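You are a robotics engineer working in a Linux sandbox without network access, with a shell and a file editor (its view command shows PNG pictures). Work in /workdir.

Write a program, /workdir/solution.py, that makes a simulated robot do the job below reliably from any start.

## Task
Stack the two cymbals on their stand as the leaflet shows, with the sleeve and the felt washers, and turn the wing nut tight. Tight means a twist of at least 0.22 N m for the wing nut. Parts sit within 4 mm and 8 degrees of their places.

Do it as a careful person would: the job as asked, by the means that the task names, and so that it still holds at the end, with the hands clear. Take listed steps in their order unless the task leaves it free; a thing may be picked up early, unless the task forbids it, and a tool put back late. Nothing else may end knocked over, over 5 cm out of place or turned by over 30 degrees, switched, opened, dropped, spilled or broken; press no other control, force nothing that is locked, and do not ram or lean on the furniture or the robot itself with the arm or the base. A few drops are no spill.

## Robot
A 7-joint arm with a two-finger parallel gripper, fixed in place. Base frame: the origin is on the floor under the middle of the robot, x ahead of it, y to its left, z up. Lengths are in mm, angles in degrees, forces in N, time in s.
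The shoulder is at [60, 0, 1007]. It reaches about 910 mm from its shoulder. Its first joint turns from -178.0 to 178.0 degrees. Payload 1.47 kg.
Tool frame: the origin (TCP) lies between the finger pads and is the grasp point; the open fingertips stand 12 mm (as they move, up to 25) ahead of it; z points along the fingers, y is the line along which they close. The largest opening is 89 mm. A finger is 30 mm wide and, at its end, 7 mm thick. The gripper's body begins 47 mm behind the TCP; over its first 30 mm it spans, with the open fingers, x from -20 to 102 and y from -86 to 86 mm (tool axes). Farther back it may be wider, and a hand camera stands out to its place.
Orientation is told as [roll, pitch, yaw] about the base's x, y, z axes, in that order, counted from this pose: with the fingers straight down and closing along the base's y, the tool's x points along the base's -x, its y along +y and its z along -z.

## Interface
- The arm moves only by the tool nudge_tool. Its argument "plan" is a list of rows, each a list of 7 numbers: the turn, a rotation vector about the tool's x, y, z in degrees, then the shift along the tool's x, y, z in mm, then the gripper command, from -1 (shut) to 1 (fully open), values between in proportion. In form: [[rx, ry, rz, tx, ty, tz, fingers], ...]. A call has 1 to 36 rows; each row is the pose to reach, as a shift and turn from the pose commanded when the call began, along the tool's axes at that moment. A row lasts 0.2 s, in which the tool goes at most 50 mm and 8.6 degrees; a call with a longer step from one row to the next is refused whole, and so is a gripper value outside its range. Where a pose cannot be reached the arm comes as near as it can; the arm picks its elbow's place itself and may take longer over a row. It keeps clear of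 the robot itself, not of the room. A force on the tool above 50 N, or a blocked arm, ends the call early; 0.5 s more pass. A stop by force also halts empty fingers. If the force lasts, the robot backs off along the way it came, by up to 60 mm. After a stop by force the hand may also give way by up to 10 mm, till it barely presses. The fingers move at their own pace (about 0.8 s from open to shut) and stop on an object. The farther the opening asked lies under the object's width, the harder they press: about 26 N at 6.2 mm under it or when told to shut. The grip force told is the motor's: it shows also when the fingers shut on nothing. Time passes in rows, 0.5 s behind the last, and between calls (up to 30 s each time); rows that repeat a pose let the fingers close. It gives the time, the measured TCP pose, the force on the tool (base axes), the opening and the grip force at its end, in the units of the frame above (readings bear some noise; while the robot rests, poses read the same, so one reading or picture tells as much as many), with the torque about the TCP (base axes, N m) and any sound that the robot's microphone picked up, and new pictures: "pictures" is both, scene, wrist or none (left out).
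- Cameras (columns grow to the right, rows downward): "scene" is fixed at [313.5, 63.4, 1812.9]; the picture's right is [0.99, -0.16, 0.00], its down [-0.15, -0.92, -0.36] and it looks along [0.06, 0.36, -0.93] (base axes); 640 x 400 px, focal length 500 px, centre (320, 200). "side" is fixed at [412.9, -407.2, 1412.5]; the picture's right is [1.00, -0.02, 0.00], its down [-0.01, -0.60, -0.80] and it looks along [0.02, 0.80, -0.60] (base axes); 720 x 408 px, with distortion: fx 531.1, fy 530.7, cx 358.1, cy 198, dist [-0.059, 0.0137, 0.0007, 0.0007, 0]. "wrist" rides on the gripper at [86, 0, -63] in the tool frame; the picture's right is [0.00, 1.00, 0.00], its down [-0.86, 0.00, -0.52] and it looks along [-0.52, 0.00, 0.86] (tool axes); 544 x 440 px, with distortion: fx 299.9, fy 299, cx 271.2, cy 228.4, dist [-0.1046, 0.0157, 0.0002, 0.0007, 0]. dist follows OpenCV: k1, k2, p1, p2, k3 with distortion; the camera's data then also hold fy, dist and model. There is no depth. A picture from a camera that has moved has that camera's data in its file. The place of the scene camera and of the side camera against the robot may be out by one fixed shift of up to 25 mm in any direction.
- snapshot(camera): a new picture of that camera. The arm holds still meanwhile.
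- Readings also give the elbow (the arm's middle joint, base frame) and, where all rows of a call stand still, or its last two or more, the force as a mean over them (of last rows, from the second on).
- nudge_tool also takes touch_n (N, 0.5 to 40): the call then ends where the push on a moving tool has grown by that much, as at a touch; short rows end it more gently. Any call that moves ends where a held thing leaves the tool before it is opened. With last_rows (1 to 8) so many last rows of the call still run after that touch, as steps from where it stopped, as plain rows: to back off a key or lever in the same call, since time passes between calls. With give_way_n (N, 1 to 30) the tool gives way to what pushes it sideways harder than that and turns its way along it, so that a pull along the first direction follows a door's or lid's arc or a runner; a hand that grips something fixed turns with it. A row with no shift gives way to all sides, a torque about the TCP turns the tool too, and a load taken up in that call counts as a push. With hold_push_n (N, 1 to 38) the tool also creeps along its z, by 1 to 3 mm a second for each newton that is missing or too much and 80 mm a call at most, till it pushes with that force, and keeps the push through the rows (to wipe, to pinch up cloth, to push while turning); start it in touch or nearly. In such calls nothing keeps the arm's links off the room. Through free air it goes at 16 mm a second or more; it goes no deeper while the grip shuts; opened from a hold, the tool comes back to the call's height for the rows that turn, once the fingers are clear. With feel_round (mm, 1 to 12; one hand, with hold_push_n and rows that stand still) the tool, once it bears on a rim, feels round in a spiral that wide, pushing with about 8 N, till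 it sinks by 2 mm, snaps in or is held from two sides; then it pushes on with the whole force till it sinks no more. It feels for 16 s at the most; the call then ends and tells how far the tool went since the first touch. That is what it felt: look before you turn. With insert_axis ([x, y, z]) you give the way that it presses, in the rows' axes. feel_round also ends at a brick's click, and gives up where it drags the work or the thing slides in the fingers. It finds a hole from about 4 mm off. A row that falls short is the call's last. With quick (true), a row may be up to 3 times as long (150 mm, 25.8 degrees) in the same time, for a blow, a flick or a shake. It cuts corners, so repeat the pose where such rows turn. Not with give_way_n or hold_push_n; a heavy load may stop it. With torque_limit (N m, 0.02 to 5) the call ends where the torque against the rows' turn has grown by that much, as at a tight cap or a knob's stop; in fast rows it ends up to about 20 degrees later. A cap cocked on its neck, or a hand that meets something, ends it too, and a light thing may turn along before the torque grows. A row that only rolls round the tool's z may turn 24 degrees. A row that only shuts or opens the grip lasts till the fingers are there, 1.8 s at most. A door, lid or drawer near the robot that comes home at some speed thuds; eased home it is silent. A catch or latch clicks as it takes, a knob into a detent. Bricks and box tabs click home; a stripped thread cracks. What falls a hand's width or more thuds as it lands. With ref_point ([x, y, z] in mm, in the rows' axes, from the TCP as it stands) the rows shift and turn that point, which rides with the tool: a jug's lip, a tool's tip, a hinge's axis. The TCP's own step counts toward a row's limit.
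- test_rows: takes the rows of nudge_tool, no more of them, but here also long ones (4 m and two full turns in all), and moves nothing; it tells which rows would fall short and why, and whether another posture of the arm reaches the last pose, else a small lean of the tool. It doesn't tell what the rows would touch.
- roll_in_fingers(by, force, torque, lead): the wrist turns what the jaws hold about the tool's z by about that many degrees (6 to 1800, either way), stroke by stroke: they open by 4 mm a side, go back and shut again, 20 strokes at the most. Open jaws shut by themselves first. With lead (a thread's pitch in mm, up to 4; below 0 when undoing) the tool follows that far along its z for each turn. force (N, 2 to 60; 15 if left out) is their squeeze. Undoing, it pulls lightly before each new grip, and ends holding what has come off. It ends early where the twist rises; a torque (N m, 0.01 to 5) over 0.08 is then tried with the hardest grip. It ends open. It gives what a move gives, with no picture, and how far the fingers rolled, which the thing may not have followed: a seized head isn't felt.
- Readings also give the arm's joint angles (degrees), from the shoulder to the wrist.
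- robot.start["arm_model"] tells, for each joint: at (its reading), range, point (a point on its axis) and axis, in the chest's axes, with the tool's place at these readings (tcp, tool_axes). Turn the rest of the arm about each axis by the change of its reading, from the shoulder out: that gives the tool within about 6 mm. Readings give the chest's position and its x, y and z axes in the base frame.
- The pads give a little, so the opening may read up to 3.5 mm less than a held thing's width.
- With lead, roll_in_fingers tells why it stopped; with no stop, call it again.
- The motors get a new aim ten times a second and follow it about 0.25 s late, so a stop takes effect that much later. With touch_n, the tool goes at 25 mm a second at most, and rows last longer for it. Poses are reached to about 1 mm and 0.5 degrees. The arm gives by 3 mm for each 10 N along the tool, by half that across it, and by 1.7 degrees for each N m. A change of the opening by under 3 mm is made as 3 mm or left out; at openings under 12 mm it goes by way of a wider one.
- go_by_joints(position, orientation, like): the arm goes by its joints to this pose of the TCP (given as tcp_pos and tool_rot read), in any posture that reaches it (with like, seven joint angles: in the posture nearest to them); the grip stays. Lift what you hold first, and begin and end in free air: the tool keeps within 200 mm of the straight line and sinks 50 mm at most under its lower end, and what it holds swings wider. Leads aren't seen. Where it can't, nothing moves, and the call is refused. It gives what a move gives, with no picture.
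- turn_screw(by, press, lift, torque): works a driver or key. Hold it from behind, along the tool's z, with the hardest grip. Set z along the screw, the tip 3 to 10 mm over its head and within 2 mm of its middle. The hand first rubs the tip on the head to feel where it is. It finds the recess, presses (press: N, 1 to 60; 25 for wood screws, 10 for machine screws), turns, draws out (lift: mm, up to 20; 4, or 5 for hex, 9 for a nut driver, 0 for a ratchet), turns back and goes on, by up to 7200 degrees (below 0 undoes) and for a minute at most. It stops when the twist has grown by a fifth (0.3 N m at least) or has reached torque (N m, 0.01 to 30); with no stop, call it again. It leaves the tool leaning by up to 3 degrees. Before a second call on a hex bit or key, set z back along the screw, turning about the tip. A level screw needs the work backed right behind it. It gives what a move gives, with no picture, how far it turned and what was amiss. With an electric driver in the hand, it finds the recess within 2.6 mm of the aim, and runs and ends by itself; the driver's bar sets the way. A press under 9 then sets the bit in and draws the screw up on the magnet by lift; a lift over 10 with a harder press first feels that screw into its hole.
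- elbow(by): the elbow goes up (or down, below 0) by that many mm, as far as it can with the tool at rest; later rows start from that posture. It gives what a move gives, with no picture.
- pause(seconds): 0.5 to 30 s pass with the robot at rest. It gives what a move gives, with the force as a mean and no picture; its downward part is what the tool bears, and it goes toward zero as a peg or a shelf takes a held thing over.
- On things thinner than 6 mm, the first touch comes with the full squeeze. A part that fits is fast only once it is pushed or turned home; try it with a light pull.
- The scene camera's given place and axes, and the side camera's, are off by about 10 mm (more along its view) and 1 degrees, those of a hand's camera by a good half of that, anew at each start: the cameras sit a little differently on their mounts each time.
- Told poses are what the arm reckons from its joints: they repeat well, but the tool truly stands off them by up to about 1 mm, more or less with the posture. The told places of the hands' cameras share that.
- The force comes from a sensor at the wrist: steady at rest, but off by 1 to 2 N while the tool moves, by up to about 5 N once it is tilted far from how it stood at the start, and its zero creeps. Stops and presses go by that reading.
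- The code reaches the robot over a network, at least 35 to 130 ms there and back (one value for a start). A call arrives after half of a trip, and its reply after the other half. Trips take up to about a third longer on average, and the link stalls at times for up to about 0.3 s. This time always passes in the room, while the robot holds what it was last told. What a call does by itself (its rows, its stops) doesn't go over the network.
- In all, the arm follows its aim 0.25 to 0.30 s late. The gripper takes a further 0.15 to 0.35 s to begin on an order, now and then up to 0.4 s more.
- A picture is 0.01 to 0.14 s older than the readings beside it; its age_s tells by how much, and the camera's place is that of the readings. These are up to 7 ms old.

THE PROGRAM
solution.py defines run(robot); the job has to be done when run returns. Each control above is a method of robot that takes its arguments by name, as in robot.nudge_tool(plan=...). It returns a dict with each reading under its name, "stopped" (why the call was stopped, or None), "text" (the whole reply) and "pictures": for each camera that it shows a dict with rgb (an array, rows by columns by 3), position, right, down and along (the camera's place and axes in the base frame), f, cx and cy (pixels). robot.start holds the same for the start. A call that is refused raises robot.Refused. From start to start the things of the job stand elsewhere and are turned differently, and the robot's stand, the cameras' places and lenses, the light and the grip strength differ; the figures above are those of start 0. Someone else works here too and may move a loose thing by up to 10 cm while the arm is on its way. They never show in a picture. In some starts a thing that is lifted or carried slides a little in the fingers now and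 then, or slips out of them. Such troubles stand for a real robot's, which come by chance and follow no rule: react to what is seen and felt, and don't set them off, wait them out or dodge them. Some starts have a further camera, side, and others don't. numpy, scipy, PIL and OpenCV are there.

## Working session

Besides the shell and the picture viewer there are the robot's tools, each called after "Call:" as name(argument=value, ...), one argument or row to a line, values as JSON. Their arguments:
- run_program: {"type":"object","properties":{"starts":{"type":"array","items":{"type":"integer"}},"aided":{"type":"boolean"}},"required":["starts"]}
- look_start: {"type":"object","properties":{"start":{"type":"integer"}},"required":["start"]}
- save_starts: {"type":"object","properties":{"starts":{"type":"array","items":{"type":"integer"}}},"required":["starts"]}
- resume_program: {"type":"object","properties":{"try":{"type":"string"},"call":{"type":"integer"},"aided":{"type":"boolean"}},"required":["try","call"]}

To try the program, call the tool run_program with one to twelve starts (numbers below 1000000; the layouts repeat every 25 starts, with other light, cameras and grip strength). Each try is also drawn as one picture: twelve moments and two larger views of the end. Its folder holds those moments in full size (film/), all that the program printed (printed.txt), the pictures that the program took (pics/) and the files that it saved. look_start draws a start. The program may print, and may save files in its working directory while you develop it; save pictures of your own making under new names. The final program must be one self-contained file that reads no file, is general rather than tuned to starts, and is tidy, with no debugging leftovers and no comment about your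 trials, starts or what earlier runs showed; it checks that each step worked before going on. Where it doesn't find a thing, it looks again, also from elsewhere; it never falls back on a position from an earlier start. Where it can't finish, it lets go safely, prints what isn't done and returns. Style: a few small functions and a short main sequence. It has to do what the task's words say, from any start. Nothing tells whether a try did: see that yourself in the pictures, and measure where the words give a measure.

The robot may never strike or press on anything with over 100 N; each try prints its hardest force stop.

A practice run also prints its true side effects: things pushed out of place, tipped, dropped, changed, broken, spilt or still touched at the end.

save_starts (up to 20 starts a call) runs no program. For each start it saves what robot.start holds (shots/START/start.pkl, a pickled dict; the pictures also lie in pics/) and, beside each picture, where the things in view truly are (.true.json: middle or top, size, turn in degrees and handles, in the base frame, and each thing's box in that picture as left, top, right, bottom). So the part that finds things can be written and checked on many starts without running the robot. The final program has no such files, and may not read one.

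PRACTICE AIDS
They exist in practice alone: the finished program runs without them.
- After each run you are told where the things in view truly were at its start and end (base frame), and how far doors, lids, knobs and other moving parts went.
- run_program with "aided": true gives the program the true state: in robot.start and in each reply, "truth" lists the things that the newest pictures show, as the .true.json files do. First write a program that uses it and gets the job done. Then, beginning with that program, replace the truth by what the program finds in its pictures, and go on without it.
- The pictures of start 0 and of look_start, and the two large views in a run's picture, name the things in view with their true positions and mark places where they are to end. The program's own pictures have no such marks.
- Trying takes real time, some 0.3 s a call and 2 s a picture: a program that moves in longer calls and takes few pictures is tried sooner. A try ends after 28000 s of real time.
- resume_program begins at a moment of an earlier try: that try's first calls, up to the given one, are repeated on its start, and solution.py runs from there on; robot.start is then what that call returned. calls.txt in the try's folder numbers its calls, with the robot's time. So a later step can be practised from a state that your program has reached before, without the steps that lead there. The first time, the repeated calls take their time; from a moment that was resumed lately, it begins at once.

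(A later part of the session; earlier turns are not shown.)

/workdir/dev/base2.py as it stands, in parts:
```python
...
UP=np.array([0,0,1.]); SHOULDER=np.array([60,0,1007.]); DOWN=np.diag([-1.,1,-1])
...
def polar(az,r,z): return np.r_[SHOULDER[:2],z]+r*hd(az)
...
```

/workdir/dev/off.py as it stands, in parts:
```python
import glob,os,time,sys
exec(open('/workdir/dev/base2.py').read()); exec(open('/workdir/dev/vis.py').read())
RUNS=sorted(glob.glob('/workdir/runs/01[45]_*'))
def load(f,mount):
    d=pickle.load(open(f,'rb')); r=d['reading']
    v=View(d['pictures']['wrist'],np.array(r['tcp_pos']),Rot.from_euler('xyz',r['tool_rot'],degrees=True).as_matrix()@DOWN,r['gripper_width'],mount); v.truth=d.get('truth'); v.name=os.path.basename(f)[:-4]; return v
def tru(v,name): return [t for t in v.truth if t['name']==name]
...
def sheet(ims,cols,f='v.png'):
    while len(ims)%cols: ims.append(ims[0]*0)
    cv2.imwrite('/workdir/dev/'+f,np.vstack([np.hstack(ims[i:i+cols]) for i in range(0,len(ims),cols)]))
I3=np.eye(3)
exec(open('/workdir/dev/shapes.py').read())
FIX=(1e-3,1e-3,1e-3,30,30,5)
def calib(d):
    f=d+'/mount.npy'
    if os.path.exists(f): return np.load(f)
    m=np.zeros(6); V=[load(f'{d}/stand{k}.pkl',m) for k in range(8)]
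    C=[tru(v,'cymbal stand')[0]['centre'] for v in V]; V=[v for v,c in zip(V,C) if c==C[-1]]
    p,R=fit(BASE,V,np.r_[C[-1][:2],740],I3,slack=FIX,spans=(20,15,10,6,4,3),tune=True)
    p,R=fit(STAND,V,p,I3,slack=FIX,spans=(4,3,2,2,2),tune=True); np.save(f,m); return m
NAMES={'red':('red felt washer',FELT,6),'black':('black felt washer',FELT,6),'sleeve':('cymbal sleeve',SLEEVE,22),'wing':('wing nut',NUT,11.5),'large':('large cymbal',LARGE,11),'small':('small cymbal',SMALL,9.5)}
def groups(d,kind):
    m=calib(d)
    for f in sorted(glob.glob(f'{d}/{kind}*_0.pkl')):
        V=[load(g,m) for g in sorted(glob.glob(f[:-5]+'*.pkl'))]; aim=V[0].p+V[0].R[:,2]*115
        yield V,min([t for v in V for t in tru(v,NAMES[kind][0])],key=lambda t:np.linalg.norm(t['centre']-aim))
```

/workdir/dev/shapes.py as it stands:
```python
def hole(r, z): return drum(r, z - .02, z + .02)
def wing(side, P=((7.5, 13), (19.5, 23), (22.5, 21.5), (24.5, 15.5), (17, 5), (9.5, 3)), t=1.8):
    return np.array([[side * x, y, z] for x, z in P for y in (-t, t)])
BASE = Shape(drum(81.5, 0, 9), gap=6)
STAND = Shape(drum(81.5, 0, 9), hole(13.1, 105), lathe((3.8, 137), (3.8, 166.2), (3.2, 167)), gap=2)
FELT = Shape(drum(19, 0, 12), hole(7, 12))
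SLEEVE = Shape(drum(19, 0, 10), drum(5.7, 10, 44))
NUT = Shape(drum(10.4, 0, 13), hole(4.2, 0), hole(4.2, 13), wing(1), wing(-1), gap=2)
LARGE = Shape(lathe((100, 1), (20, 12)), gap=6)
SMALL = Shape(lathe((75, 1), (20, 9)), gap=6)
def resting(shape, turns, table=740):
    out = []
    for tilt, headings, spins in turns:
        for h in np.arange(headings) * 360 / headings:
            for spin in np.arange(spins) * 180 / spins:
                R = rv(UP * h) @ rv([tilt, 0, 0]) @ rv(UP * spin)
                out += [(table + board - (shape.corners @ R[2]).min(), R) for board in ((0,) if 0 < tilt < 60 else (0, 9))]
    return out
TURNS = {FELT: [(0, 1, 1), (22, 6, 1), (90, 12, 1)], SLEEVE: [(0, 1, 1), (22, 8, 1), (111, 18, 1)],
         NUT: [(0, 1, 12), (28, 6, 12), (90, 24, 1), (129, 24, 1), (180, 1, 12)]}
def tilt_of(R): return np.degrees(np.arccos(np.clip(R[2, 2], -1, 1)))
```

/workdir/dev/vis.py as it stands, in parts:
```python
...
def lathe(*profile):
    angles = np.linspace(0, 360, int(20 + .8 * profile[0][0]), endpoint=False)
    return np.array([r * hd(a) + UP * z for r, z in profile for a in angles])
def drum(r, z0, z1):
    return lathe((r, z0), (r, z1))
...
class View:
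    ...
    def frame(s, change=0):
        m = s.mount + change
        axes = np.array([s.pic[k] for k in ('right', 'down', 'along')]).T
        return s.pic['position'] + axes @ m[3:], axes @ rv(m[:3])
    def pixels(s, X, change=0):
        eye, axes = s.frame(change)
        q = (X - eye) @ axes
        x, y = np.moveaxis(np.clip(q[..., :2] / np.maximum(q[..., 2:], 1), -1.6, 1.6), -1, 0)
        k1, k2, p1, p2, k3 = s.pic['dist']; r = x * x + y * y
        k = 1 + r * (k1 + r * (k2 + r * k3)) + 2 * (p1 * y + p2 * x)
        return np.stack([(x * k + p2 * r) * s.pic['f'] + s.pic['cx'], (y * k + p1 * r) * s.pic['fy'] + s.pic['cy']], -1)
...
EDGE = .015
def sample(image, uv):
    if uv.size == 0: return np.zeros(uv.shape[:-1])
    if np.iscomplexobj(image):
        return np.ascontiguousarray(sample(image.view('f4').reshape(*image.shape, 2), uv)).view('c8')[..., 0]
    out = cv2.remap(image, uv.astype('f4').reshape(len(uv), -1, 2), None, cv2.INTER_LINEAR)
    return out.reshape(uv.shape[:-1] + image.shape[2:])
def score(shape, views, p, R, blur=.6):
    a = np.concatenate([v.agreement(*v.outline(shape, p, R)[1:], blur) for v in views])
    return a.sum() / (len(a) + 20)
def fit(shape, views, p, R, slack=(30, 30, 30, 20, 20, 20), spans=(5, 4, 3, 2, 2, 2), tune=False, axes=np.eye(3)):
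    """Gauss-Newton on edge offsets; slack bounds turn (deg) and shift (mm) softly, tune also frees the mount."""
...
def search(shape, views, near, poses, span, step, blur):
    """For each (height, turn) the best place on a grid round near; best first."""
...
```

```bash
cd /workdir; python3 - <<'E'
s=open('dev/shapes.py').read()
s=s.replace("P=((7.5, 13), (19.5, 23), (22.5, 21.5), (24.5, 15.5), (17, 5), (9.5, 3)), t=1.8","P=((7.2, 12.6), (18.5, 22.4), (22.2, 22.4), (24.2, 16.4), (17, 5.8), (9.5, 3.2)), t=2")
s=s.replace("drum(10.4, 0, 13), hole(4.2, 0), hole(4.2, 13)","drum(10.3, .4, 12.6), hole(4.2, .4), hole(4.2, 12.6)")
s=s.replace("drum(19, 0, 12), hole(7, 12)","drum(19, .8, 11.5), hole(7.3, 11.5)")
s=s.replace("drum(19, 0, 10), drum(5.7, 10, 44)","drum(19, .8, 9.2), lathe((5.5, 9), (5.5, 42), (4.8, 44.6))")
s=s.replace("(100, 1), (20, 12)","(100, 1.3), (20, 12)").replace("(75, 1), (20, 9)","(75, 2), (20, 9)")
open('dev/shapes.py','w').write(s)
E
cat > dev/t5.py <<'E'
exec(open('/workdir/dev/off.py').read())
kind=sys.argv[1]; name,S,h=NAMES[kind]; rng=np.random.default_rng(0)
for d in RUNS:
    for V,t in groups(d,kind):
        c=np.array(t['centre']); C=search(S,V,c+rng.normal(0,4,3),resting(S,TURNS[S]),20,2,float(sys.argv[2]))[:40]
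        F=[fit(S,V,p,R,spans=(5,4,3,3,2,2,2,2)) for _,p,R in C]; sc=np.array([score(S,V,*f) for f in F])
        ok=np.array([abs(tilt_of(R)-t['tilt'])<6 and np.linalg.norm(p+R[:,2]*h-c)<3.5 for p,R in F]); p,R=F[sc.argmax()]
        print(d[-2:],t['tilt'],tilt_of(R).round(1),(p+R[:,2]*h-c).round(1),'first ok',np.flatnonzero(ok)[:3],'best ok %.2f bad %.2f'%(max(sc[ok],default=0),max(sc[~ok],default=0)))
E
export OMP_NUM_THREADS=1; python3 dev/t5.py wing 2 > /tmp/a & python3 dev/t5.py sleeve 2 >/tmp/b; wait; cat /tmp/a /tmp/b
```

```text
31 90 89.0 [0.9 0.  0.1] first ok [0] best ok 0.38 bad 0.19
43 129 130.1 [-0.8  0.7  0.2] first ok [0 2 9] best ok 0.47 bad 0.22
51 37 35.3 [-0.1  0.8  1.2] first ok [ 0  2 10] best ok 0.52 bad 0.38
52 0 0.9 [ 0.7  1.6 -1. ] first ok [0 1 3] best ok 0.45 bad 0.38
53 0 0.5 [-0.8  0.7 -1.2] first ok [0 1 7] best ok 0.47 bad 0.38
55 0 1.8 [ 0.6 -0.2  1. ] first ok [0 4 7] best ok 0.54 bad 0.46
58 0 0.9 [ 0.6  0.2 -0.8] first ok [0 1 2] best ok 0.46 bad 0.36
59 0 1.5 [-1.   1.2 -0.5] first ok [0 1 2] best ok 0.46 bad 0.36
62 0 0.6 [-1.   0.4 -0.1] first ok [0 1 2] best ok 0.49 bad 0.39
63 30 29.8 [-0.6  0.6  0.9] first ok [0 1 2] best ok 0.48 bad 0.26
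66 0 1.1 [-0.5 -0.6  0.3] first ok [0 2 3] best ok 0.51 bad 0.39
72 12 11.3 [-0.3  0.7 -1.4] first ok [0 1 2] best ok 0.47 bad 0.41
73 0 1.7 [ 0.3 -0.8  1.6] first ok [0 7 8] best ok 0.48 bad 0.39
74 0 0.8 [ 0.8  0.3 -0.8] first ok [ 0  6 16] best ok 0.50 bad 0.42
31 0 0.7 [0.3 0.9 0. ] first ok [0] best ok 0.80 bad 0.53
43 0 0.5 [ 0.3 -0.4  0. ] first ok [0 1] best ok 0.75 bad 0.50
51 0 0.5 [-0.8  0.8  0.7] first ok [0 1] best ok 0.79 bad 0.49
52 26 25.5 [ 0.6  1.8 -0.5] first ok [0 3] best ok 0.75 bad 0.40
53 23 23.9 [-0.8  0.6 -1.5] first ok [0 2] best ok 0.74 bad 0.50
55 0 0.2 [-0.  -0.2  0.5] first ok [0 1] best ok 0.78 bad 0.55
58 25 25.1 [ 0.8 -0.2 -0.3] first ok [0] best ok 0.76 bad 0.45
59 0 0.2 [-0.1  1.5  1.4] first ok [0] best ok 0.83 bad 0.54
62 17 17.7 [-0.5 -0.4 -0. ] first ok [0 1] best ok 0.71 bad 0.50
63 0 0.9 [-0.4 -0.1  1.4] first ok [0 1] best ok 0.80 bad 0.56
66 0 0.7 [ 0.1 -0.6  0.4] first ok [0 1] best ok 0.74 bad 0.41
72 0 0.6 [-0.3  0.5 -0.8] first ok [0 1] best ok 0.80 bad 0.51
73 0 0.4 [-0.6 -1.5  1.1] first ok [0] best ok 0.81 bad 0.62
74 0 0.7 [ 1.3 -0.5  0.7] first ok [0 1] best ok 0.73 bad 0.55
```

```bash
cd /workdir; cat > dev/t6.py <<'E'
exec(open('/workdir/dev/off.py').read())
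GRID=np.stack(np.meshgrid(np.arange(-200,1100,3.),np.arange(-400,950,3.),[750.]),-1)[:,:,0]
ims=[]
for d in [RUNS[i] for i in (1,2,8,10)]:
    m=calib(d); V=[load(f'{d}/over{k}.pkl',m) for k in range(5)]; C=[];B=[];W=[]
    for v in V:
        e=v.edge/(abs(v.edge)+EDGE**2); g=lambda a:cv2.GaussianBlur(a,(0,0),7)
        busy=g(abs(e))-np.hypot(g(e.real),g(e.imag)); uv=v.pixels(GRID)
        W.append(sample(v.free,uv)/(1+(np.linalg.norm(GRID-v.frame()[0],axis=2)/400)**6)); B.append(sample(busy,uv)); C.append(sample(v.rgb,uv))
    W=np.array(W); tot=W.sum(0)+1e-6; B=(W*B).sum(0)/tot; C=(W[...,None]*C).sum(0)/tot[...,None]
    a=C[:,:,::-1].astype('u1').copy(); b=cv2.cvtColor(np.clip(B*500,0,255).astype('u1'),cv2.COLOR_GRAY2BGR)
    for v in V:
        for t in tru(v,'wing nut'): cv2.circle(b,(int((t['centre'][0]+200)/3),int((t['centre'][1]+400)/3)),14,(0,0,255))
    ch=np.log((C[...,0]+1)/(C[...,2]+1))
    ims+=[a[::-1],b[::-1],cv2.applyColorMap(np.clip(ch*200+30,0,255).astype('u1'),cv2.COLORMAP_JET)[::-1]]
sheet([ims[i+3*j] for i in range(3) for j in range(4)],4)
E
python3 dev/t6.py
```

```text
(no output)
```

View /workdir/dev/v.png

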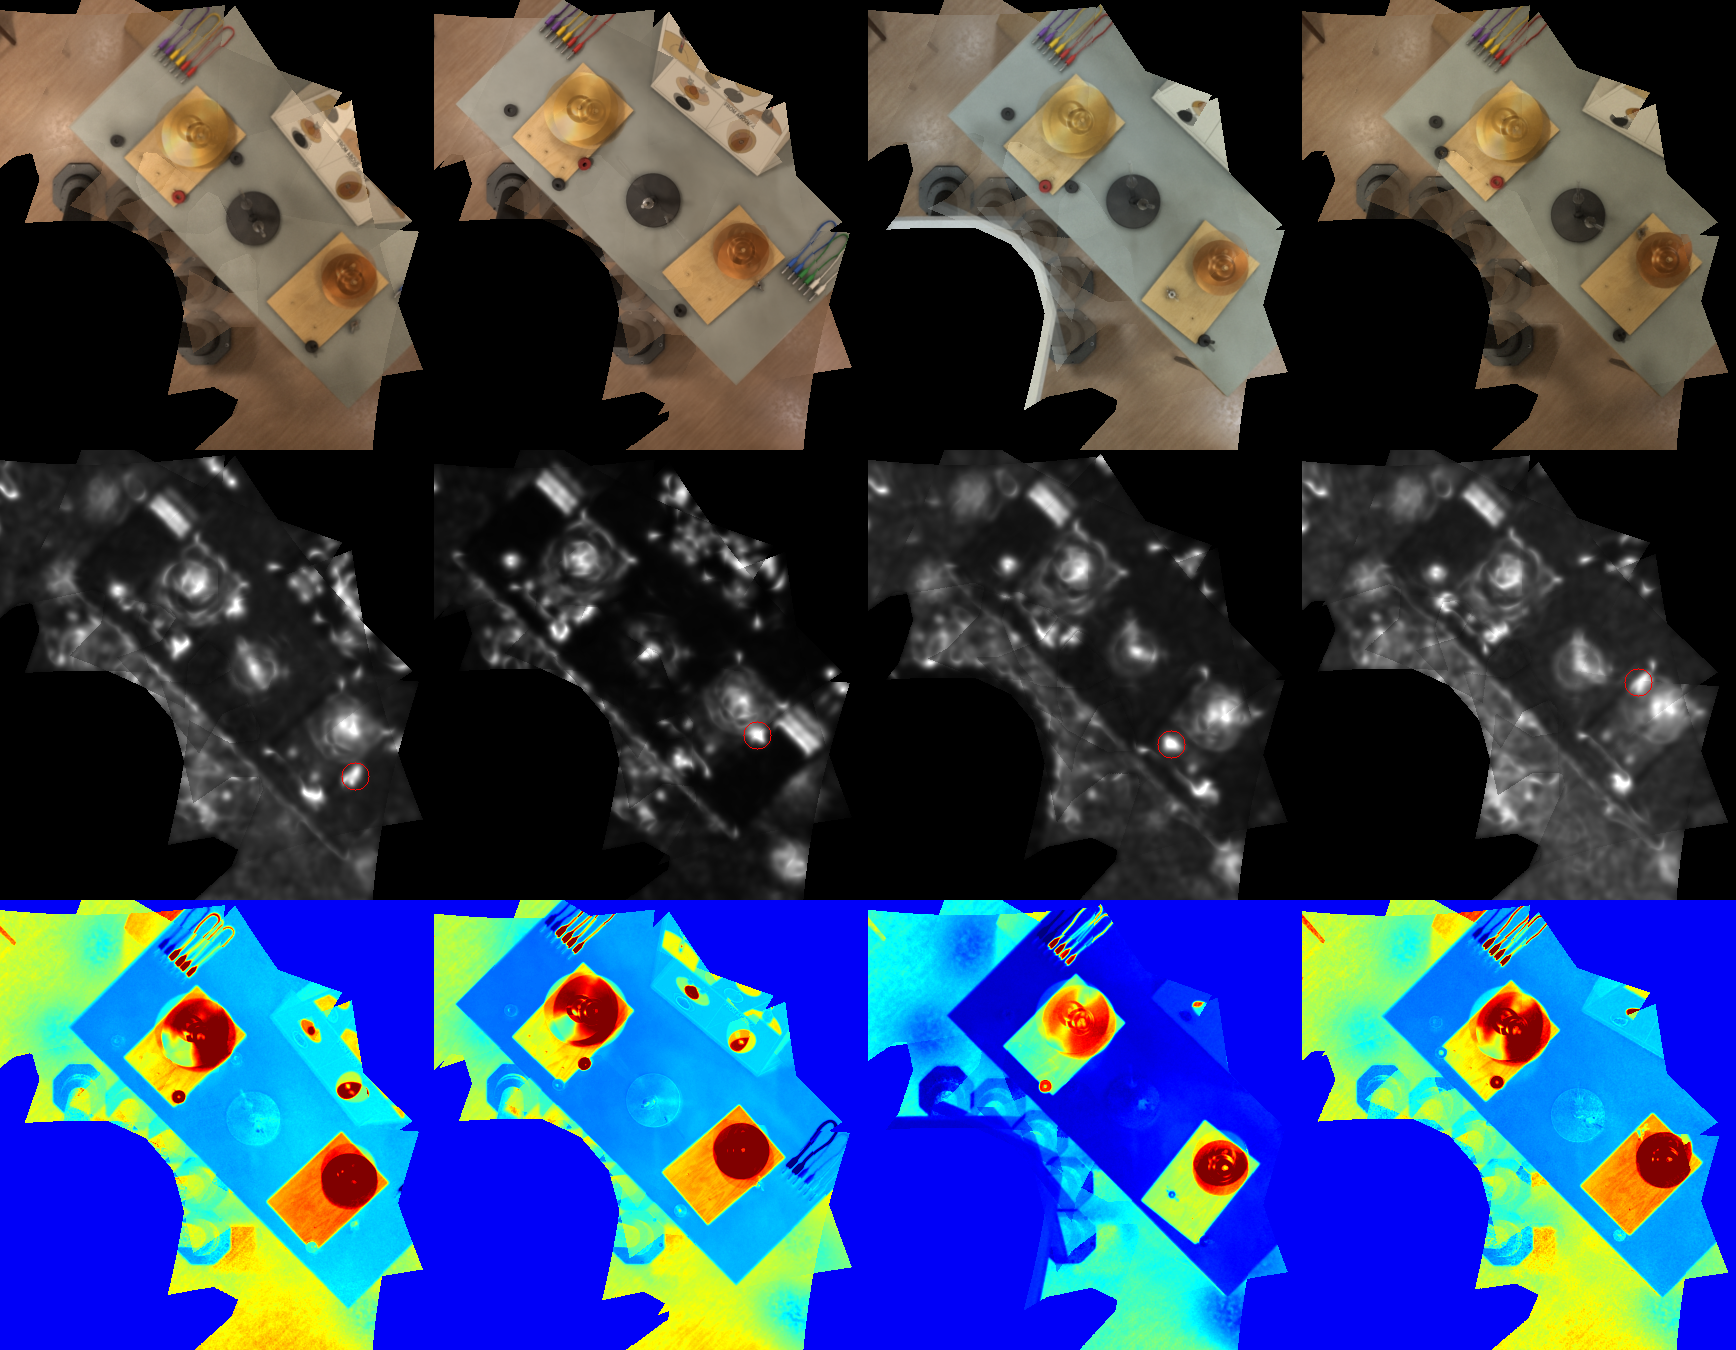

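```bash
cd /workdir; python3 - <<'E'
s=open('dev/vis.py').read()
s=s.replace("x, y = np.moveaxis(np.clip(q[..., :2] / np.maximum(q[..., 2:], 1), -1.6, 1.6), -1, 0)","x, y = np.moveaxis(q[..., :2] / np.maximum(q[..., 2:], 1), -1, 0)")
s=s.replace("r = x * x + y * y\n","r = np.minimum(x * x + y * y, 2)\n")
s+='''
from scipy import ndimage
GRID = np.stack(np.meshgrid(np.arange(-250, 1100, 3.), np.arange(-450, 950, 3.), [0.], indexing='ij'), -1)[:, :, 0]
def mosaic(views, z):
    """Colour and cornerness of the plane at height z, blended over the views."""
    total, weight = 0, 1e-6
    for v in views:
        e = v.edge / (abs(v.edge) + EDGE ** 2)
        a, b, c = (cv2.GaussianBlur(x, (0, 0), 7) for x in (abs(e), e.real, e.imag))
        uv = v.pixels(GRID + UP * z)
        w = sample(v.free, uv)[..., None] / (1 + (np.linalg.norm(GRID + UP * z - v.frame()[0], axis=2, keepdims=True) / 400) ** 6)
        total, weight = total + w * sample(np.dstack([v.rgb, a - np.hypot(b, c)]), uv), weight + w
    return total / weight
def peaks(corner, mask, count):
    i = np.argwhere((corner == ndimage.maximum_filter(corner, 11)) & mask & (corner > .1))
    return [GRID[a, b] for a, b in sorted(i, key=lambda k: -corner[tuple(k)])[:count]]
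def table_masks(colour, stand):
    d = np.linalg.norm(GRID[..., :2] - stand[:2], axis=2)
    tone = np.log(colour + 1); ring = (d > 95) & (d < 130)
    tone -= np.median(tone[ring], 0)
    bare = (np.ptp(tone, axis=2) < .12) & (abs(tone[..., 1]) < .5)
    label = ndimage.label(ndimage.binary_opening(bare, iterations=3))[0]
    bare = label == np.bincount(label[ring])[1:].argmax() + 1
    top = cv2.fillConvexPoly(np.zeros(bare.shape, 'u1'), cv2.convexHull(cv2.findNonZero(bare.astype('u1'))), 1) > 0
    return bare, top
def tint(views, shape, p, R):
    """Colour of the flat face of a round part over that of its picture's median."""
    X = p + lathe((13, 10)) @ R.T
    return np.median([np.median(sample(v.rgb, v.pixels(X)), 0) / np.median(v.rgb, (0, 1)) for v in views if sample(v.free, v.pixels(X)).all()] or [np.ones(3)], 0)
'''
open('dev/vis.py','w').write(s)
E
cat > dev/t7.py <<'E'
exec(open('/workdir/dev/off.py').read())
ims=[]; ROUGH={FELT:[(0,1,1)],SLEEVE:[(0,1,1),(22,6,1),(111,12,1)],NUT:[(0,1,8),(110,12,1)]}
for d in RUNS[int(sys.argv[1])::2]:
    t0=time.time(); m=np.zeros(6); V=[load(f'{d}/over{k}.pkl',m) for k in range(5)]; T={(t['name'],tuple(t['centre'])) for v in V for t in v.truth}
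    who=lambda p:min((round(np.hypot(c[0]-p[0],c[1]-p[1])),n.replace('cymbal ','')[:6]) for n,c in T if 'board' not in n)
    tiles=[polar(a,r,0) for r in (450,590,730,870) for a in np.arange(-20,110,140*57/r)]; big={}
    for n,S,z in (('stand',BASE,740),('large',LARGE,789),('small',SMALL,792)):
        C=sorted([search(S,V,t,[(z,I3)],72,4,3)[0] for t in tiles],key=lambda f:-f[0]); big[n]=C[0][1]
        print(d[-2:],n,[(round(c[0].item(),2),*who(c[1])) for c in [C[0]]+[c for c in C if np.linalg.norm(c[1]-C[0][1])>50][:1]],end='')
    print(' t %.1f'%(time.time()-t0))
    m[:]=calib(d); M=mosaic(V,750); bare,top=table_masks(M[...,:3],big['stand']); mask=top.copy()
    for n,r in (('stand',85),('large',100),('small',75)): mask&=np.linalg.norm(GRID[...,:2]-big[n][:2],axis=2)>r
    P=peaks(M[...,3],mask,30); im=M[...,2::-1].astype('u1').copy(); im[bare]+=np.array([0,40,0],'u1'); im[~top]//=3
    for p in P: cv2.circle(im,(int((p[1]+450)/3),int((p[0]+250)/3)),7,(0,0,255))
    ims.append(im)
    for n,S in (('felt',FELT),('sleeve',SLEEVE),('nut',NUT)):
        poses=resting(S,ROUGH[S]); C=[]
        for p in P:
            W=[v for v in V if sample(v.free,v.pixels(p+UP*750)[None])[0]]
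            _,q,R=search(S,W,p,poses,21,3,1.5)[0]; q,R=fit(S,W,q,R,spans=(3,2,2)); C.append((score(S,W,q,R),q,R,W))
        C.sort(key=lambda f:-f[0]); U=[]
        for c in C:
            if all(np.linalg.norm(c[1]-u[1])>25 for u in U): U.append(c)
        print('   ',n,' | '.join('%.2f %d %s'%(c[0],*who(c[1]))+(' %.2f %.2f'%tuple(tint(c[3],S,c[1],c[2])[:2]) if n=='felt' else '') for c in U[:6]),'t %.1f'%(time.time()-t0))
sheet(ims,4,f'v{sys.argv[1]}.png')
E
export OMP_NUM_THREADS=1; python3 dev/t7.py 0 > /tmp/a 2>&1 & python3 dev/t7.py 1 >/tmp/b 2>&1; wait; cat /tmp/a /tmp/b
```

```text
31 stand [(0.47, 2, 'stand'), (0.22, 17, 'small ')]31 large [(0.36, 3, 'large '), (0.17, 24, 'small ')]31 small [(0.39, 2, 'small '), (0.23, 6, 'stand')] t 2.4
    felt 0.79 2 red fe 1.08 0.47 | 0.79 2 black  0.43 0.49 | 0.72 1 black  0.42 0.46 | 0.66 1 sleeve 0.37 0.40 | 0.25 212 black  0.29 0.31 | 0.25 277 black  1.00 1.00 t 3.4
    sleeve 0.76 3 red fe | 0.76 1 sleeve | 0.57 3 black  | 0.47 1 black  | 0.33 258 black  | 0.32 256 black  t 6.8
    nut 0.41 114 sleeve | 0.40 303 large  | 0.39 21 black  | 0.35 20 sleeve | 0.35 261 black  | 0.35 19 red fe t 12.0
51 stand [(0.22, 133, 'leafle'), (0.21, 8, 'small ')]51 large [(0.28, 4, 'large '), (0.18, 144, 'leafle')]51 small [(0.3, 5, 'small '), (0.27, 155, 'leafle')] t 2.1
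    felt 0.80 1 black  0.45 0.48 | 0.70 2 sleeve 0.37 0.41 | 0.68 2 red fe 1.00 0.40 | 0.64 0 black  0.43 0.46 | 0.49 25 stand 0.82 0.78 | 0.29 133 leafle 1.00 1.00 t 2.9
    sleeve 0.76 1 sleeve | 0.70 2 red fe | 0.58 3 black  | 0.53 15 stand | 0.51 268 red sy | 0.51 1 black  t 6.0
    nut 0.41 20 black  | 0.40 21 red fe | 0.40 20 red fe | 0.38 261 red sy | 0.36 18 sleeve | 0.36 115 black  t 11.1
53 stand [(0.46, 4, 'stand'), (0.24, 90, 'red sy')]53 large [(0.43, 4, 'large '), (0.21, 20, 'small ')]53 small [(0.44, 6, 'small '), (0.22, 15, 'stand')] t 2.4
    felt 0.83 3 red fe 1.12 0.47 | 0.72 2 black  0.39 0.40 | 0.66 3 black  0.42 0.46 | 0.61 127 leafle 1.00 1.00 | 0.57 8 sleeve 0.22 0.21 | 0.37 99 leafle 0.39 0.41 t 3.3
    sleeve 0.60 111 leafle | 0.60 1 black  | 0.58 3 red fe | 0.50 57 red sy | 0.50 10 sleeve | 0.49 95 red sy t 6.5
    nut 0.42 159 leafle | 0.41 113 leafle | 0.40 20 black  | 0.39 0 wing n | 0.39 89 red sy | 0.38 106 leafle t 11.5
58 stand [(0.4, 10, 'stand'), (0.26, 39, 'small ')]58 large [(0.3, 8, 'large '), (0.17, 279, 'stand')]58 small [(0.31, 9, 'small '), (0.22, 244, 'red fe')] t 2.5
    felt 0.85 2 red fe 1.14 0.51 | 0.66 2 black  0.39 0.44 | 0.61 10 sleeve 0.24 0.27 | 0.49 3 black  0.41 0.47 | 0.29 269 stand 0.82 0.62 | 0.28 230 stand 0.28 0.31 t 3.4
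    sleeve 0.66 9 sleeve | 0.62 1 red fe | 0.57 2 black  | 0.41 349 stand | 0.38 2 black  | 0.33 257 stand t 6.9
    nut 0.41 20 red fe | 0.37 330 stand | 0.37 123 small  | 0.36 22 black  | 0.35 2 wing n | 0.34 16 sleeve t 12.1
62 stand [(0.33, 5, 'stand'), (0.29, 28, 'small ')]62 large [(0.18, 7, 'large '), (0.16, 152, 'red sy')]62 small [(0.21, 9, 'small '), (0.2, 266, 'black ')] t 2.1
    felt 0.75 2 black  0.42 0.46 | 0.73 2 red fe 1.11 0.47 | 0.57 2 black  0.42 0.45 | 0.51 4 sleeve 0.36 0.40 | 0.39 326 stand 1.00 1.00 | 0.34 284 stand 0.30 0.35 t 2.9
    sleeve 0.72 7 sleeve | 0.57 2 red fe | 0.54 2 black  | 0.50 327 stand | 0.46 2 black  | 0.40 291 stand t 6.8
    nut 0.40 2 wing n | 0.37 313 stand | 0.32 121 small  | 0.32 18 red fe | 0.32 19 black  | 0.30 22 black  t 13.0
66 stand [(0.45, 6, 'stand'), (0.22, 29, 'small ')]66 large [(0.34, 5, 'large '), (0.18, 32, 'stand')]66 small [(0.24, 4, 'small '), (0.21, 14, 'stand')] t 2.6
    felt 0.79 2 red fe 1.17 0.50 | 0.76 1 black  0.47 0.53 | 0.75 1 black  0.47 0.52 | 0.64 2 sleeve 0.31 0.35 | 0.43 348 stand 1.00 1.00 | 0.30 11 wing n 0.76 0.71 t 3.6
    sleeve 0.71 2 sleeve | 0.68 3 black  | 0.57 1 black  | 0.56 1 red fe | 0.50 338 stand | 0.36 358 red sy t 7.3
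    nut 0.43 355 stand | 0.41 1 wing n | 0.39 19 black  | 0.36 352 large  | 0.33 21 black  | 0.33 92 red fe t 12.6
73 stand [(0.31, 14, 'stand'), (0.3, 32, 'small ')]73 large [(0.22, 12, 'large '), (0.17, 30, 'purple')]73 small [(0.27, 13, 'small '), (0.2, 215, 'red fe')] t 2.2
    felt 0.78 2 black  0.45 0.46 | 0.78 2 red fe 1.18 0.52 | 0.68 1 sleeve 0.38 0.39 | 0.60 1 black  0.40 0.41 | 0.31 84 red sy 0.87 1.01 | 0.30 105 red sy 0.80 0.91 t 3.1
    sleeve 0.76 2 sleeve | 0.67 4 red fe | 0.53 2 black  | 0.51 52 red sy | 0.51 4 black  | 0.50 97 red sy t 6.1
    nut 0.39 48 leafle | 0.38 22 black  | 0.37 198 red fe | 0.37 85 red sy | 0.36 1 wing n | 0.36 187 leafle t 10.9
43 stand [(0.53, 5, 'stand'), (0.25, 29, 'small ')]43 large [(0.38, 4, 'large '), (0.21, 31, 'small ')]43 small [(0.39, 6, 'small '), (0.21, 161, 'black ')] t 2.3
    felt 0.77 2 red fe 1.13 0.48 | 0.70 2 black  0.41 0.46 | 0.69 2 black  0.44 0.45 | 0.63 3 sleeve 0.37 0.40 | 0.31 107 leafle 0.91 0.96 | 0.30 11 wing n 0.68 0.75 t 3.2
    sleeve 0.73 2 sleeve | 0.57 3 red fe | 0.53 2 black  | 0.51 137 yellow | 0.45 2 black  | 0.37 154 leafle t 6.3
    nut 0.43 258 small  | 0.40 30 red fe | 0.36 21 black  | 0.34 168 leafle | 0.34 16 black  | 0.32 180 red sy t 11.1
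52 stand [(0.37, 5, 'stand'), (0.31, 33, 'small ')]52 large [(0.28, 7, 'large '), (0.19, 149, 'red sy')]52 small [(0.29, 4, 'small '), (0.23, 277, 'black ')] t 2.3
    felt 0.77 2 black  0.46 0.47 | 0.74 2 red fe 1.07 0.47 | 0.72 2 black  0.44 0.48 | 0.58 11 sleeve 0.30 0.33 | 0.34 296 large  0.33 0.39 | 0.30 332 large  0.91 0.67 t 3.2
    sleeve 0.69 10 sleeve | 0.56 3 red fe | 0.53 3 black  | 0.50 2 black  | 0.35 314 large  | 0.33 276 large  t 6.6
    nut 0.39 3 wing n | 0.37 120 small  | 0.35 21 black  | 0.33 206 wing n | 0.29 21 black  | 0.29 144 small  t 12.9
55 stand [(0.52, 5, 'stand'), (0.29, 29, 'small ')]55 large [(0.42, 7, 'large '), (0.18, 25, 'small ')]55 small [(0.3, 7, 'small '), (0.22, 286, 'black ')] t 2.4
    felt 0.77 2 red fe 1.25 0.50 | 0.76 1 black  0.46 0.52 | 0.75 2 black  0.44 0.50 | 0.64 1 sleeve 0.31 0.35 | 0.29 290 stand 0.88 0.64 | 0.27 252 stand 0.84 0.61 t 3.4
    sleeve 0.75 1 sleeve | 0.70 3 red fe | 0.68 1 black  | 0.55 1 black  | 0.35 282 stand | 0.30 245 stand t 7.4
    nut 0.46 24 black  | 0.40 20 black  | 0.36 335 stand | 0.35 303 stand | 0.35 60 black  | 0.35 79 black  t 13.2
59 stand [(0.4, 8, 'stand'), (0.27, 21, 'small ')]59 large [(0.3, 5, 'large '), (0.17, 126, 'leafle')]59 small [(0.34, 4, 'small '), (0.2, 11, 'stand')] t 2.5
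    felt 0.68 1 sleeve 0.34 0.37 | 0.66 1 black  0.42 0.43 | 0.61 1 red fe 1.08 0.47 | 0.49 2 black  0.44 0.48 | 0.36 117 leafle 0.30 0.33 | 0.35 163 red sy 0.83 0.88 t 3.6
    sleeve 0.80 1 sleeve | 0.56 146 red sy | 0.54 7 red fe | 0.53 0 black  | 0.53 147 yellow | 0.48 114 leafle t 6.8
    nut 0.45 24 red fe | 0.42 217 red fe | 0.42 2 wing n | 0.36 20 sleeve | 0.33 36 black  | 0.32 161 red sy t 11.9
63 stand [(0.54, 2, 'stand'), (0.26, 35, 'small ')]63 large [(0.35, 2, 'large '), (0.15, 26, 'small ')]63 small [(0.3, 6, 'small '), (0.23, 32, 'stand')] t 2.7
    felt 0.75 0 red fe 1.13 0.50 | 0.74 0 black  0.44 0.51 | 0.68 1 black  0.42 0.45 | 0.58 0 sleeve 0.38 0.41 | 0.36 157 small  1.00 1.00 | 0.31 253 stand 0.85 0.61 t 3.8
    sleeve 0.71 1 sleeve | 0.63 0 red fe | 0.56 4 black  | 0.50 1 black  | 0.36 212 black  | 0.32 305 stand t 7.5
    nut 0.50 21 red fe | 0.44 245 large  | 0.38 201 small  | 0.38 137 small  | 0.35 276 stand | 0.34 20 black  t 13.6
72 stand [(0.39, 7, 'stand'), (0.27, 24, 'small ')]72 large [(0.26, 4, 'large '), (0.19, 31, 'small ')]72 small [(0.29, 3, 'small '), (0.23, 235, 'red fe')] t 2.5
    felt 0.78 2 red fe 1.17 0.50 | 0.68 1 black  0.41 0.43 | 0.63 1 sleeve 0.37 0.35 | 0.62 1 black  0.43 0.46 | 0.29 173 red sy 0.90 0.79 | 0.27 146 yellow 0.92 1.04 t 3.6
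    sleeve 0.75 0 sleeve | 0.74 1 red fe | 0.53 141 yellow | 0.48 1 black  | 0.46 1 black  | 0.41 338 large  t 7.2
    nut 0.39 172 yellow | 0.38 420 stand | 0.37 1 wing n | 0.33 20 sleeve | 0.33 29 red fe | 0.31 305 stand t 12.2
74 stand [(0.38, 8, 'stand'), (0.26, 24, 'small ')]74 large [(0.36, 7, 'large '), (0.16, 21, 'small ')]74 small [(0.33, 7, 'small '), (0.22, 279, 'black ')] t 1.9
    felt 0.84 1 red fe 1.20 0.50 | 0.68 2 black  0.38 0.41 | 0.63 2 sleeve 0.28 0.27 | 0.58 2 black  0.44 0.49 | 0.39 307 sleeve 1.00 1.00 | 0.31 290 sleeve 0.32 0.33 t 2.6
    sleeve 0.73 3 sleeve | 0.71 1 red fe | 0.52 3 black  | 0.50 319 sleeve | 0.42 4 black  | 0.37 273 sleeve t 5.5
    nut 0.37 18 red fe | 0.37 324 sleeve | 0.35 2 wing n | 0.34 120 black  | 0.31 145 small  | 0.28 228 large  t 10.0
```

View /workdir/dev/v0.png

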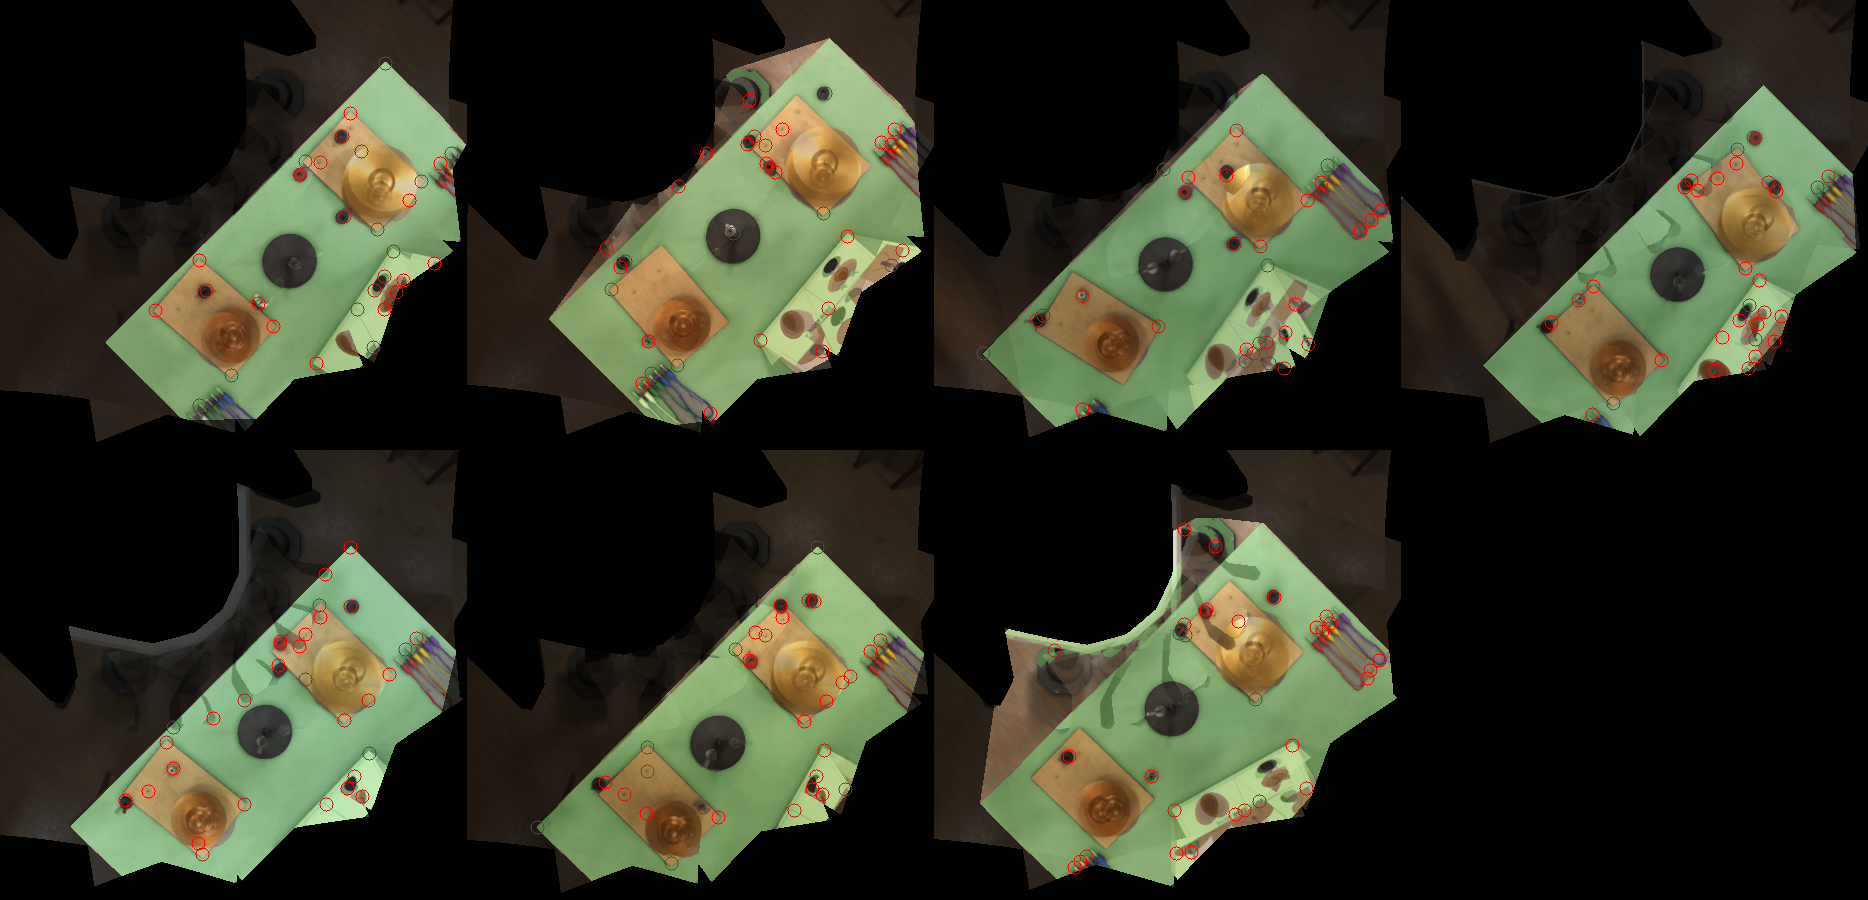

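```bash
cd /workdir; grep -v "^   " runs/009_start20/printed.txt | sed -n '22,40p;56,74p' | cut -c1-170; sed -n '1,3p' runs/009_start20/calls.txt | cut -c1-300
```

```text
the tool went since the first touch: [0.2, 0.7, 0.0]
chest position: [-0.1, -0.0, 1006.9]
chest axes: [[1.0, 0.0, 0.0], [0.0, 1.0, 0.0], [0.0, 0.0, 1.0]]
stopped in row 2: it sank and bears again, or is held from two sides; the commanded pose is now the measured one
 [502.7 363.8 883.2] err [ 0.2 -0.1  4.9] [ 0.1 -0.1 -0. ] F [-0.2, -0.1, 0.4] M [0.0, -0.02, 0.0] w 10.8 18.0 J [39 24  1 99  0 57  0] stopped in row 2: the force on the
grip [502.9 363.7 888.1] err [-0.7 -0.7  0.2] [ 0.5 -0.6  0.2] F [0.0, -0.6, 0.8] M [-0.01, 0.01, 0.0] w 10.5 17.9 J [ 38  23   1 101   0  55   0] stopped in row 2: it sa
[38.3, 22.6, 1.2, 100.8, -0.4, 55.1, -0.1]
elbow: [185.9, 100.9, 1256.8]
joints allow a turn about the tool's z of: [210.0, -210.0]
the tool went since the first touch: [-1.0, -0.9, 0.0]
chest position: [-0.1, -0.0, 1006.9]
chest axes: [[1.0, 0.0, 0.0], [0.0, 1.0, 0.0], [0.0, 0.0, 1.0]]
stopped in row 2: it sank and bears again, or is held from two sides; the commanded pose is now the measured one
grip [502.2 363.  888.3] err [0. 0. 0.] [0. 0. 0.] F [0.1, -0.2, -0.1] M [0.03, 0.03, 0.0] w 21.9 0.0 J [ 38  23   1 101   0  55   0] 
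 [502.2 363.  998.3] err [ 0.2 -0.4 -0.7] [-0.1  0.2  0. ] F [0.3, -0.4, -0.4] M [0.06, 0.03, 0.0] w 21.9 0.1 J [38 18  2 89  0 72  0] 
 [257.  370.  966.4] err [-0.1 -0.4  0.8] [-0.   0.1 -0.2] F [0.0, 0.0, 0.6] M [0.0, 0.0, 0.0] w 54.0 0.2 J [ 48 -10  14 127   3  62  -2] 
 [257.  370.  781.4] err [-0.8  0.1  1.3] [-0.2  0.3 -0.2] F [0.1, -0.1, 0.3] M [0.02, 0.02, 0.0] w 54.0 0.0 J [ 47  11  14 139  -5  31   4] 
 [257.  370.  766.4] err [-0.8  0.1  0.9] [-0.1  0.3 -0.2] F [0.0, -0.1, -0.1] M [0.0, 0.01, 0.01] w 54.0 0.0 J [ 47  13  14 140  -6  28   5] 
grip [257.  370.  766.4] err [-0.8  0.2  1.2] [-0.1  0.3 -0.2] F [0.0, -0.1, 0.4] M [0.01, 0.01, 0.0] w 33.2 4.7 J [ 47  13  14 140  -6  28   5] 
 [499.7 362.2 989.8] err [-0.6  0.5  0.5] [ 0.1 -0.1 -0. ] F [0.2, -0.3, 0.1] M [0.03, 0.03, -0.01] w 47.5 0.0 J [38 19  3 89 -2 72  2] 
 [ 304.2  463.4 1027.2] err [ 0.7  0.2 -0.6] [-0.3 -0.  -0.2] F [0.2, 0.1, 0.2] M [-0.01, 0.02, 0.03] w 33.5 0.0 J [ 41 -11  11 135  80  38 -14] 
 [304.2 463.4 824.5] err [ 1.1 -0.2 -0.2] [ 0.1 -0.1 -0. ] F [0.4, -0.3, -0.1] M [0.04, 0.03, 0.03] w 33.5 0.0 J [ 41  16  11 135 113  38 -59] 
 [299.1 505.  797.3] err [ 0.6  1.1 -0.3] [ 0.  -0.1  0.1] F [-0.1, -0.1, -0.3] M [0.05, -0.01, -0.01] w 33.5 0.1 J [ 46  25  10 127 118  35 -63] 
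 [300.  498.  827.8] err [ 0.6  0.2 -0.5] [-0.3  0.2 -0.3] F [0.0, -0.8, -1.2] M [0.04, 0.01, 0.03] w 13.5 0.4 J [ 37  29  10 134 125  67 -78] 
 [300.  497.8 821.8] err [ 0.3  0.2 -0.9] [ 0.1  0.  -0.3] F [-0.2, -0.6, 0.0] M [-0.05, -0.01, 0.01] w 2.4 21.0 J [ 37  30  10 133 125  68 -79] 
grip [300.  497.8 821.8] err [ 0.3  0.2 -0.7] [-0.  -0.  -0.3] F [-0.1, -0.9, 0.0] M [-0.08, -0.02, 0.02] w 2.4 20.9 J [ 37  30  10 133 125  68 -79] 
 [300.  497.8 846.8] err [ 0.  -0.1 -0.6] [-0.2 -0.  -0.3] F [0.0, -0.1, -2.5] M [-0.14, -0.02, -0.01] w 2.4 20.9 J [ 37  26  10 135 125  66 -76] 
 [300.  497.8 971.8] err [-1.2 -0.1 -0.4] [-0.1  0.1 -0.1] F [-0.2, -0.5, -2.3] M [-0.16, -0.02, -0.06] w 2.4 20.9 J [ 33  11  12 140 126  74 -68] 
 [493.5 266.5 937.3] err [-0.2  0.  -0.2] [-0.   0.  -0.1] F [0.1, -0.4, -2.1] M [-0.23, 0.02, 0.02] w 2.4 20.6 J [ 10  21  -7 133 101  92 -64] 
 [493.5 266.5 899.3] err [ 0.   0.  -0.1] [ 0.1 -0.1 -0.2] F [-0.1, -0.2, -2.4] M [-0.17, 0.01, 0.0] w 2.4 20.9 J [ 11  28  -9 131 102  94 -68] 
 [493.5 266.5 882.3] err [ 0.1 -0.3 -0.4] [ 0.1 -0.  -0.2] F [-0.1, 0.0, -1.9] M [-0.24, 0.03, -0.03] w 2.4 21.2 J [ 11  31  -8 130 102  95 -70] 
 [493.4 265.6 866. ] err [0.4 0.5 2.4] [ 1.1 -0.3 -0.1] F [0.2, -0.2, -0.6] M [-0.04, 0.01, -0.03] w 2.4 20.9 J [ 13  28  -9 130 100  88 -68] stopped in row 6: the force 
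grip [493.8 266.1 868.4] err [-0.1  0.1  0. ] [0. 0. 0.] F [-0.1, -0.2, -0.4] M [0.01, 0.0, 0.0] w 14.0 0.2 J [ 13  28  -9 130 100  88 -68] 
 [489.4 221.3 862.4] err [-0.6 -0.3 -0.4] [-0.   0.  -0.1] F [-0.3, -0.2, -0.2] M [0.04, -0.01, -0.04] w 14.0 0.0 J [  9  29 -12 131  95  91 -70] 
 [ 489.4  221.3 1012.4] err [-0.6 -0.1  0.3] [-0.1  0.1 -0. ] F [-0.3, -0.5, -0.2] M [0.04, 0.0, -0.03] w 14.0 0.0 J [ 10   5 -12 135  91  87 -50] 
 [ 441.2  313.2 1020. ] err [ 0.3 -0.1  0.6] [ 0.1 -0.   0.2] F [-0.1, 0.0, 0.0] M [0.01, 0.0, 0.0] w 14.0 0.0 J [ 28   3  12 105   0  72   0] 
 [139.  495.  975.4] err [-0.2 -0.3  0.4] [-0.1  0.   0.1] F [0.2, 0.2, -0.3] M [-0.03, 0.03, 0.01] w 54.0 0.1 J [ 49   7  33 109  -4  66   3] 
 [139.  495.  790.4] err [-1.2  0.1  0.6] [ 0.   0.1 -0. ] F [-0.1, 0.2, 0.2] M [-0.04, -0.01, -0.02] w 54.0 0.0 J [ 56  23  26 121 -16  39  11] 
1 3.5 s go_by_joints
2 5.9 s nudge_tool
3 7.7 s nudge_tool
```

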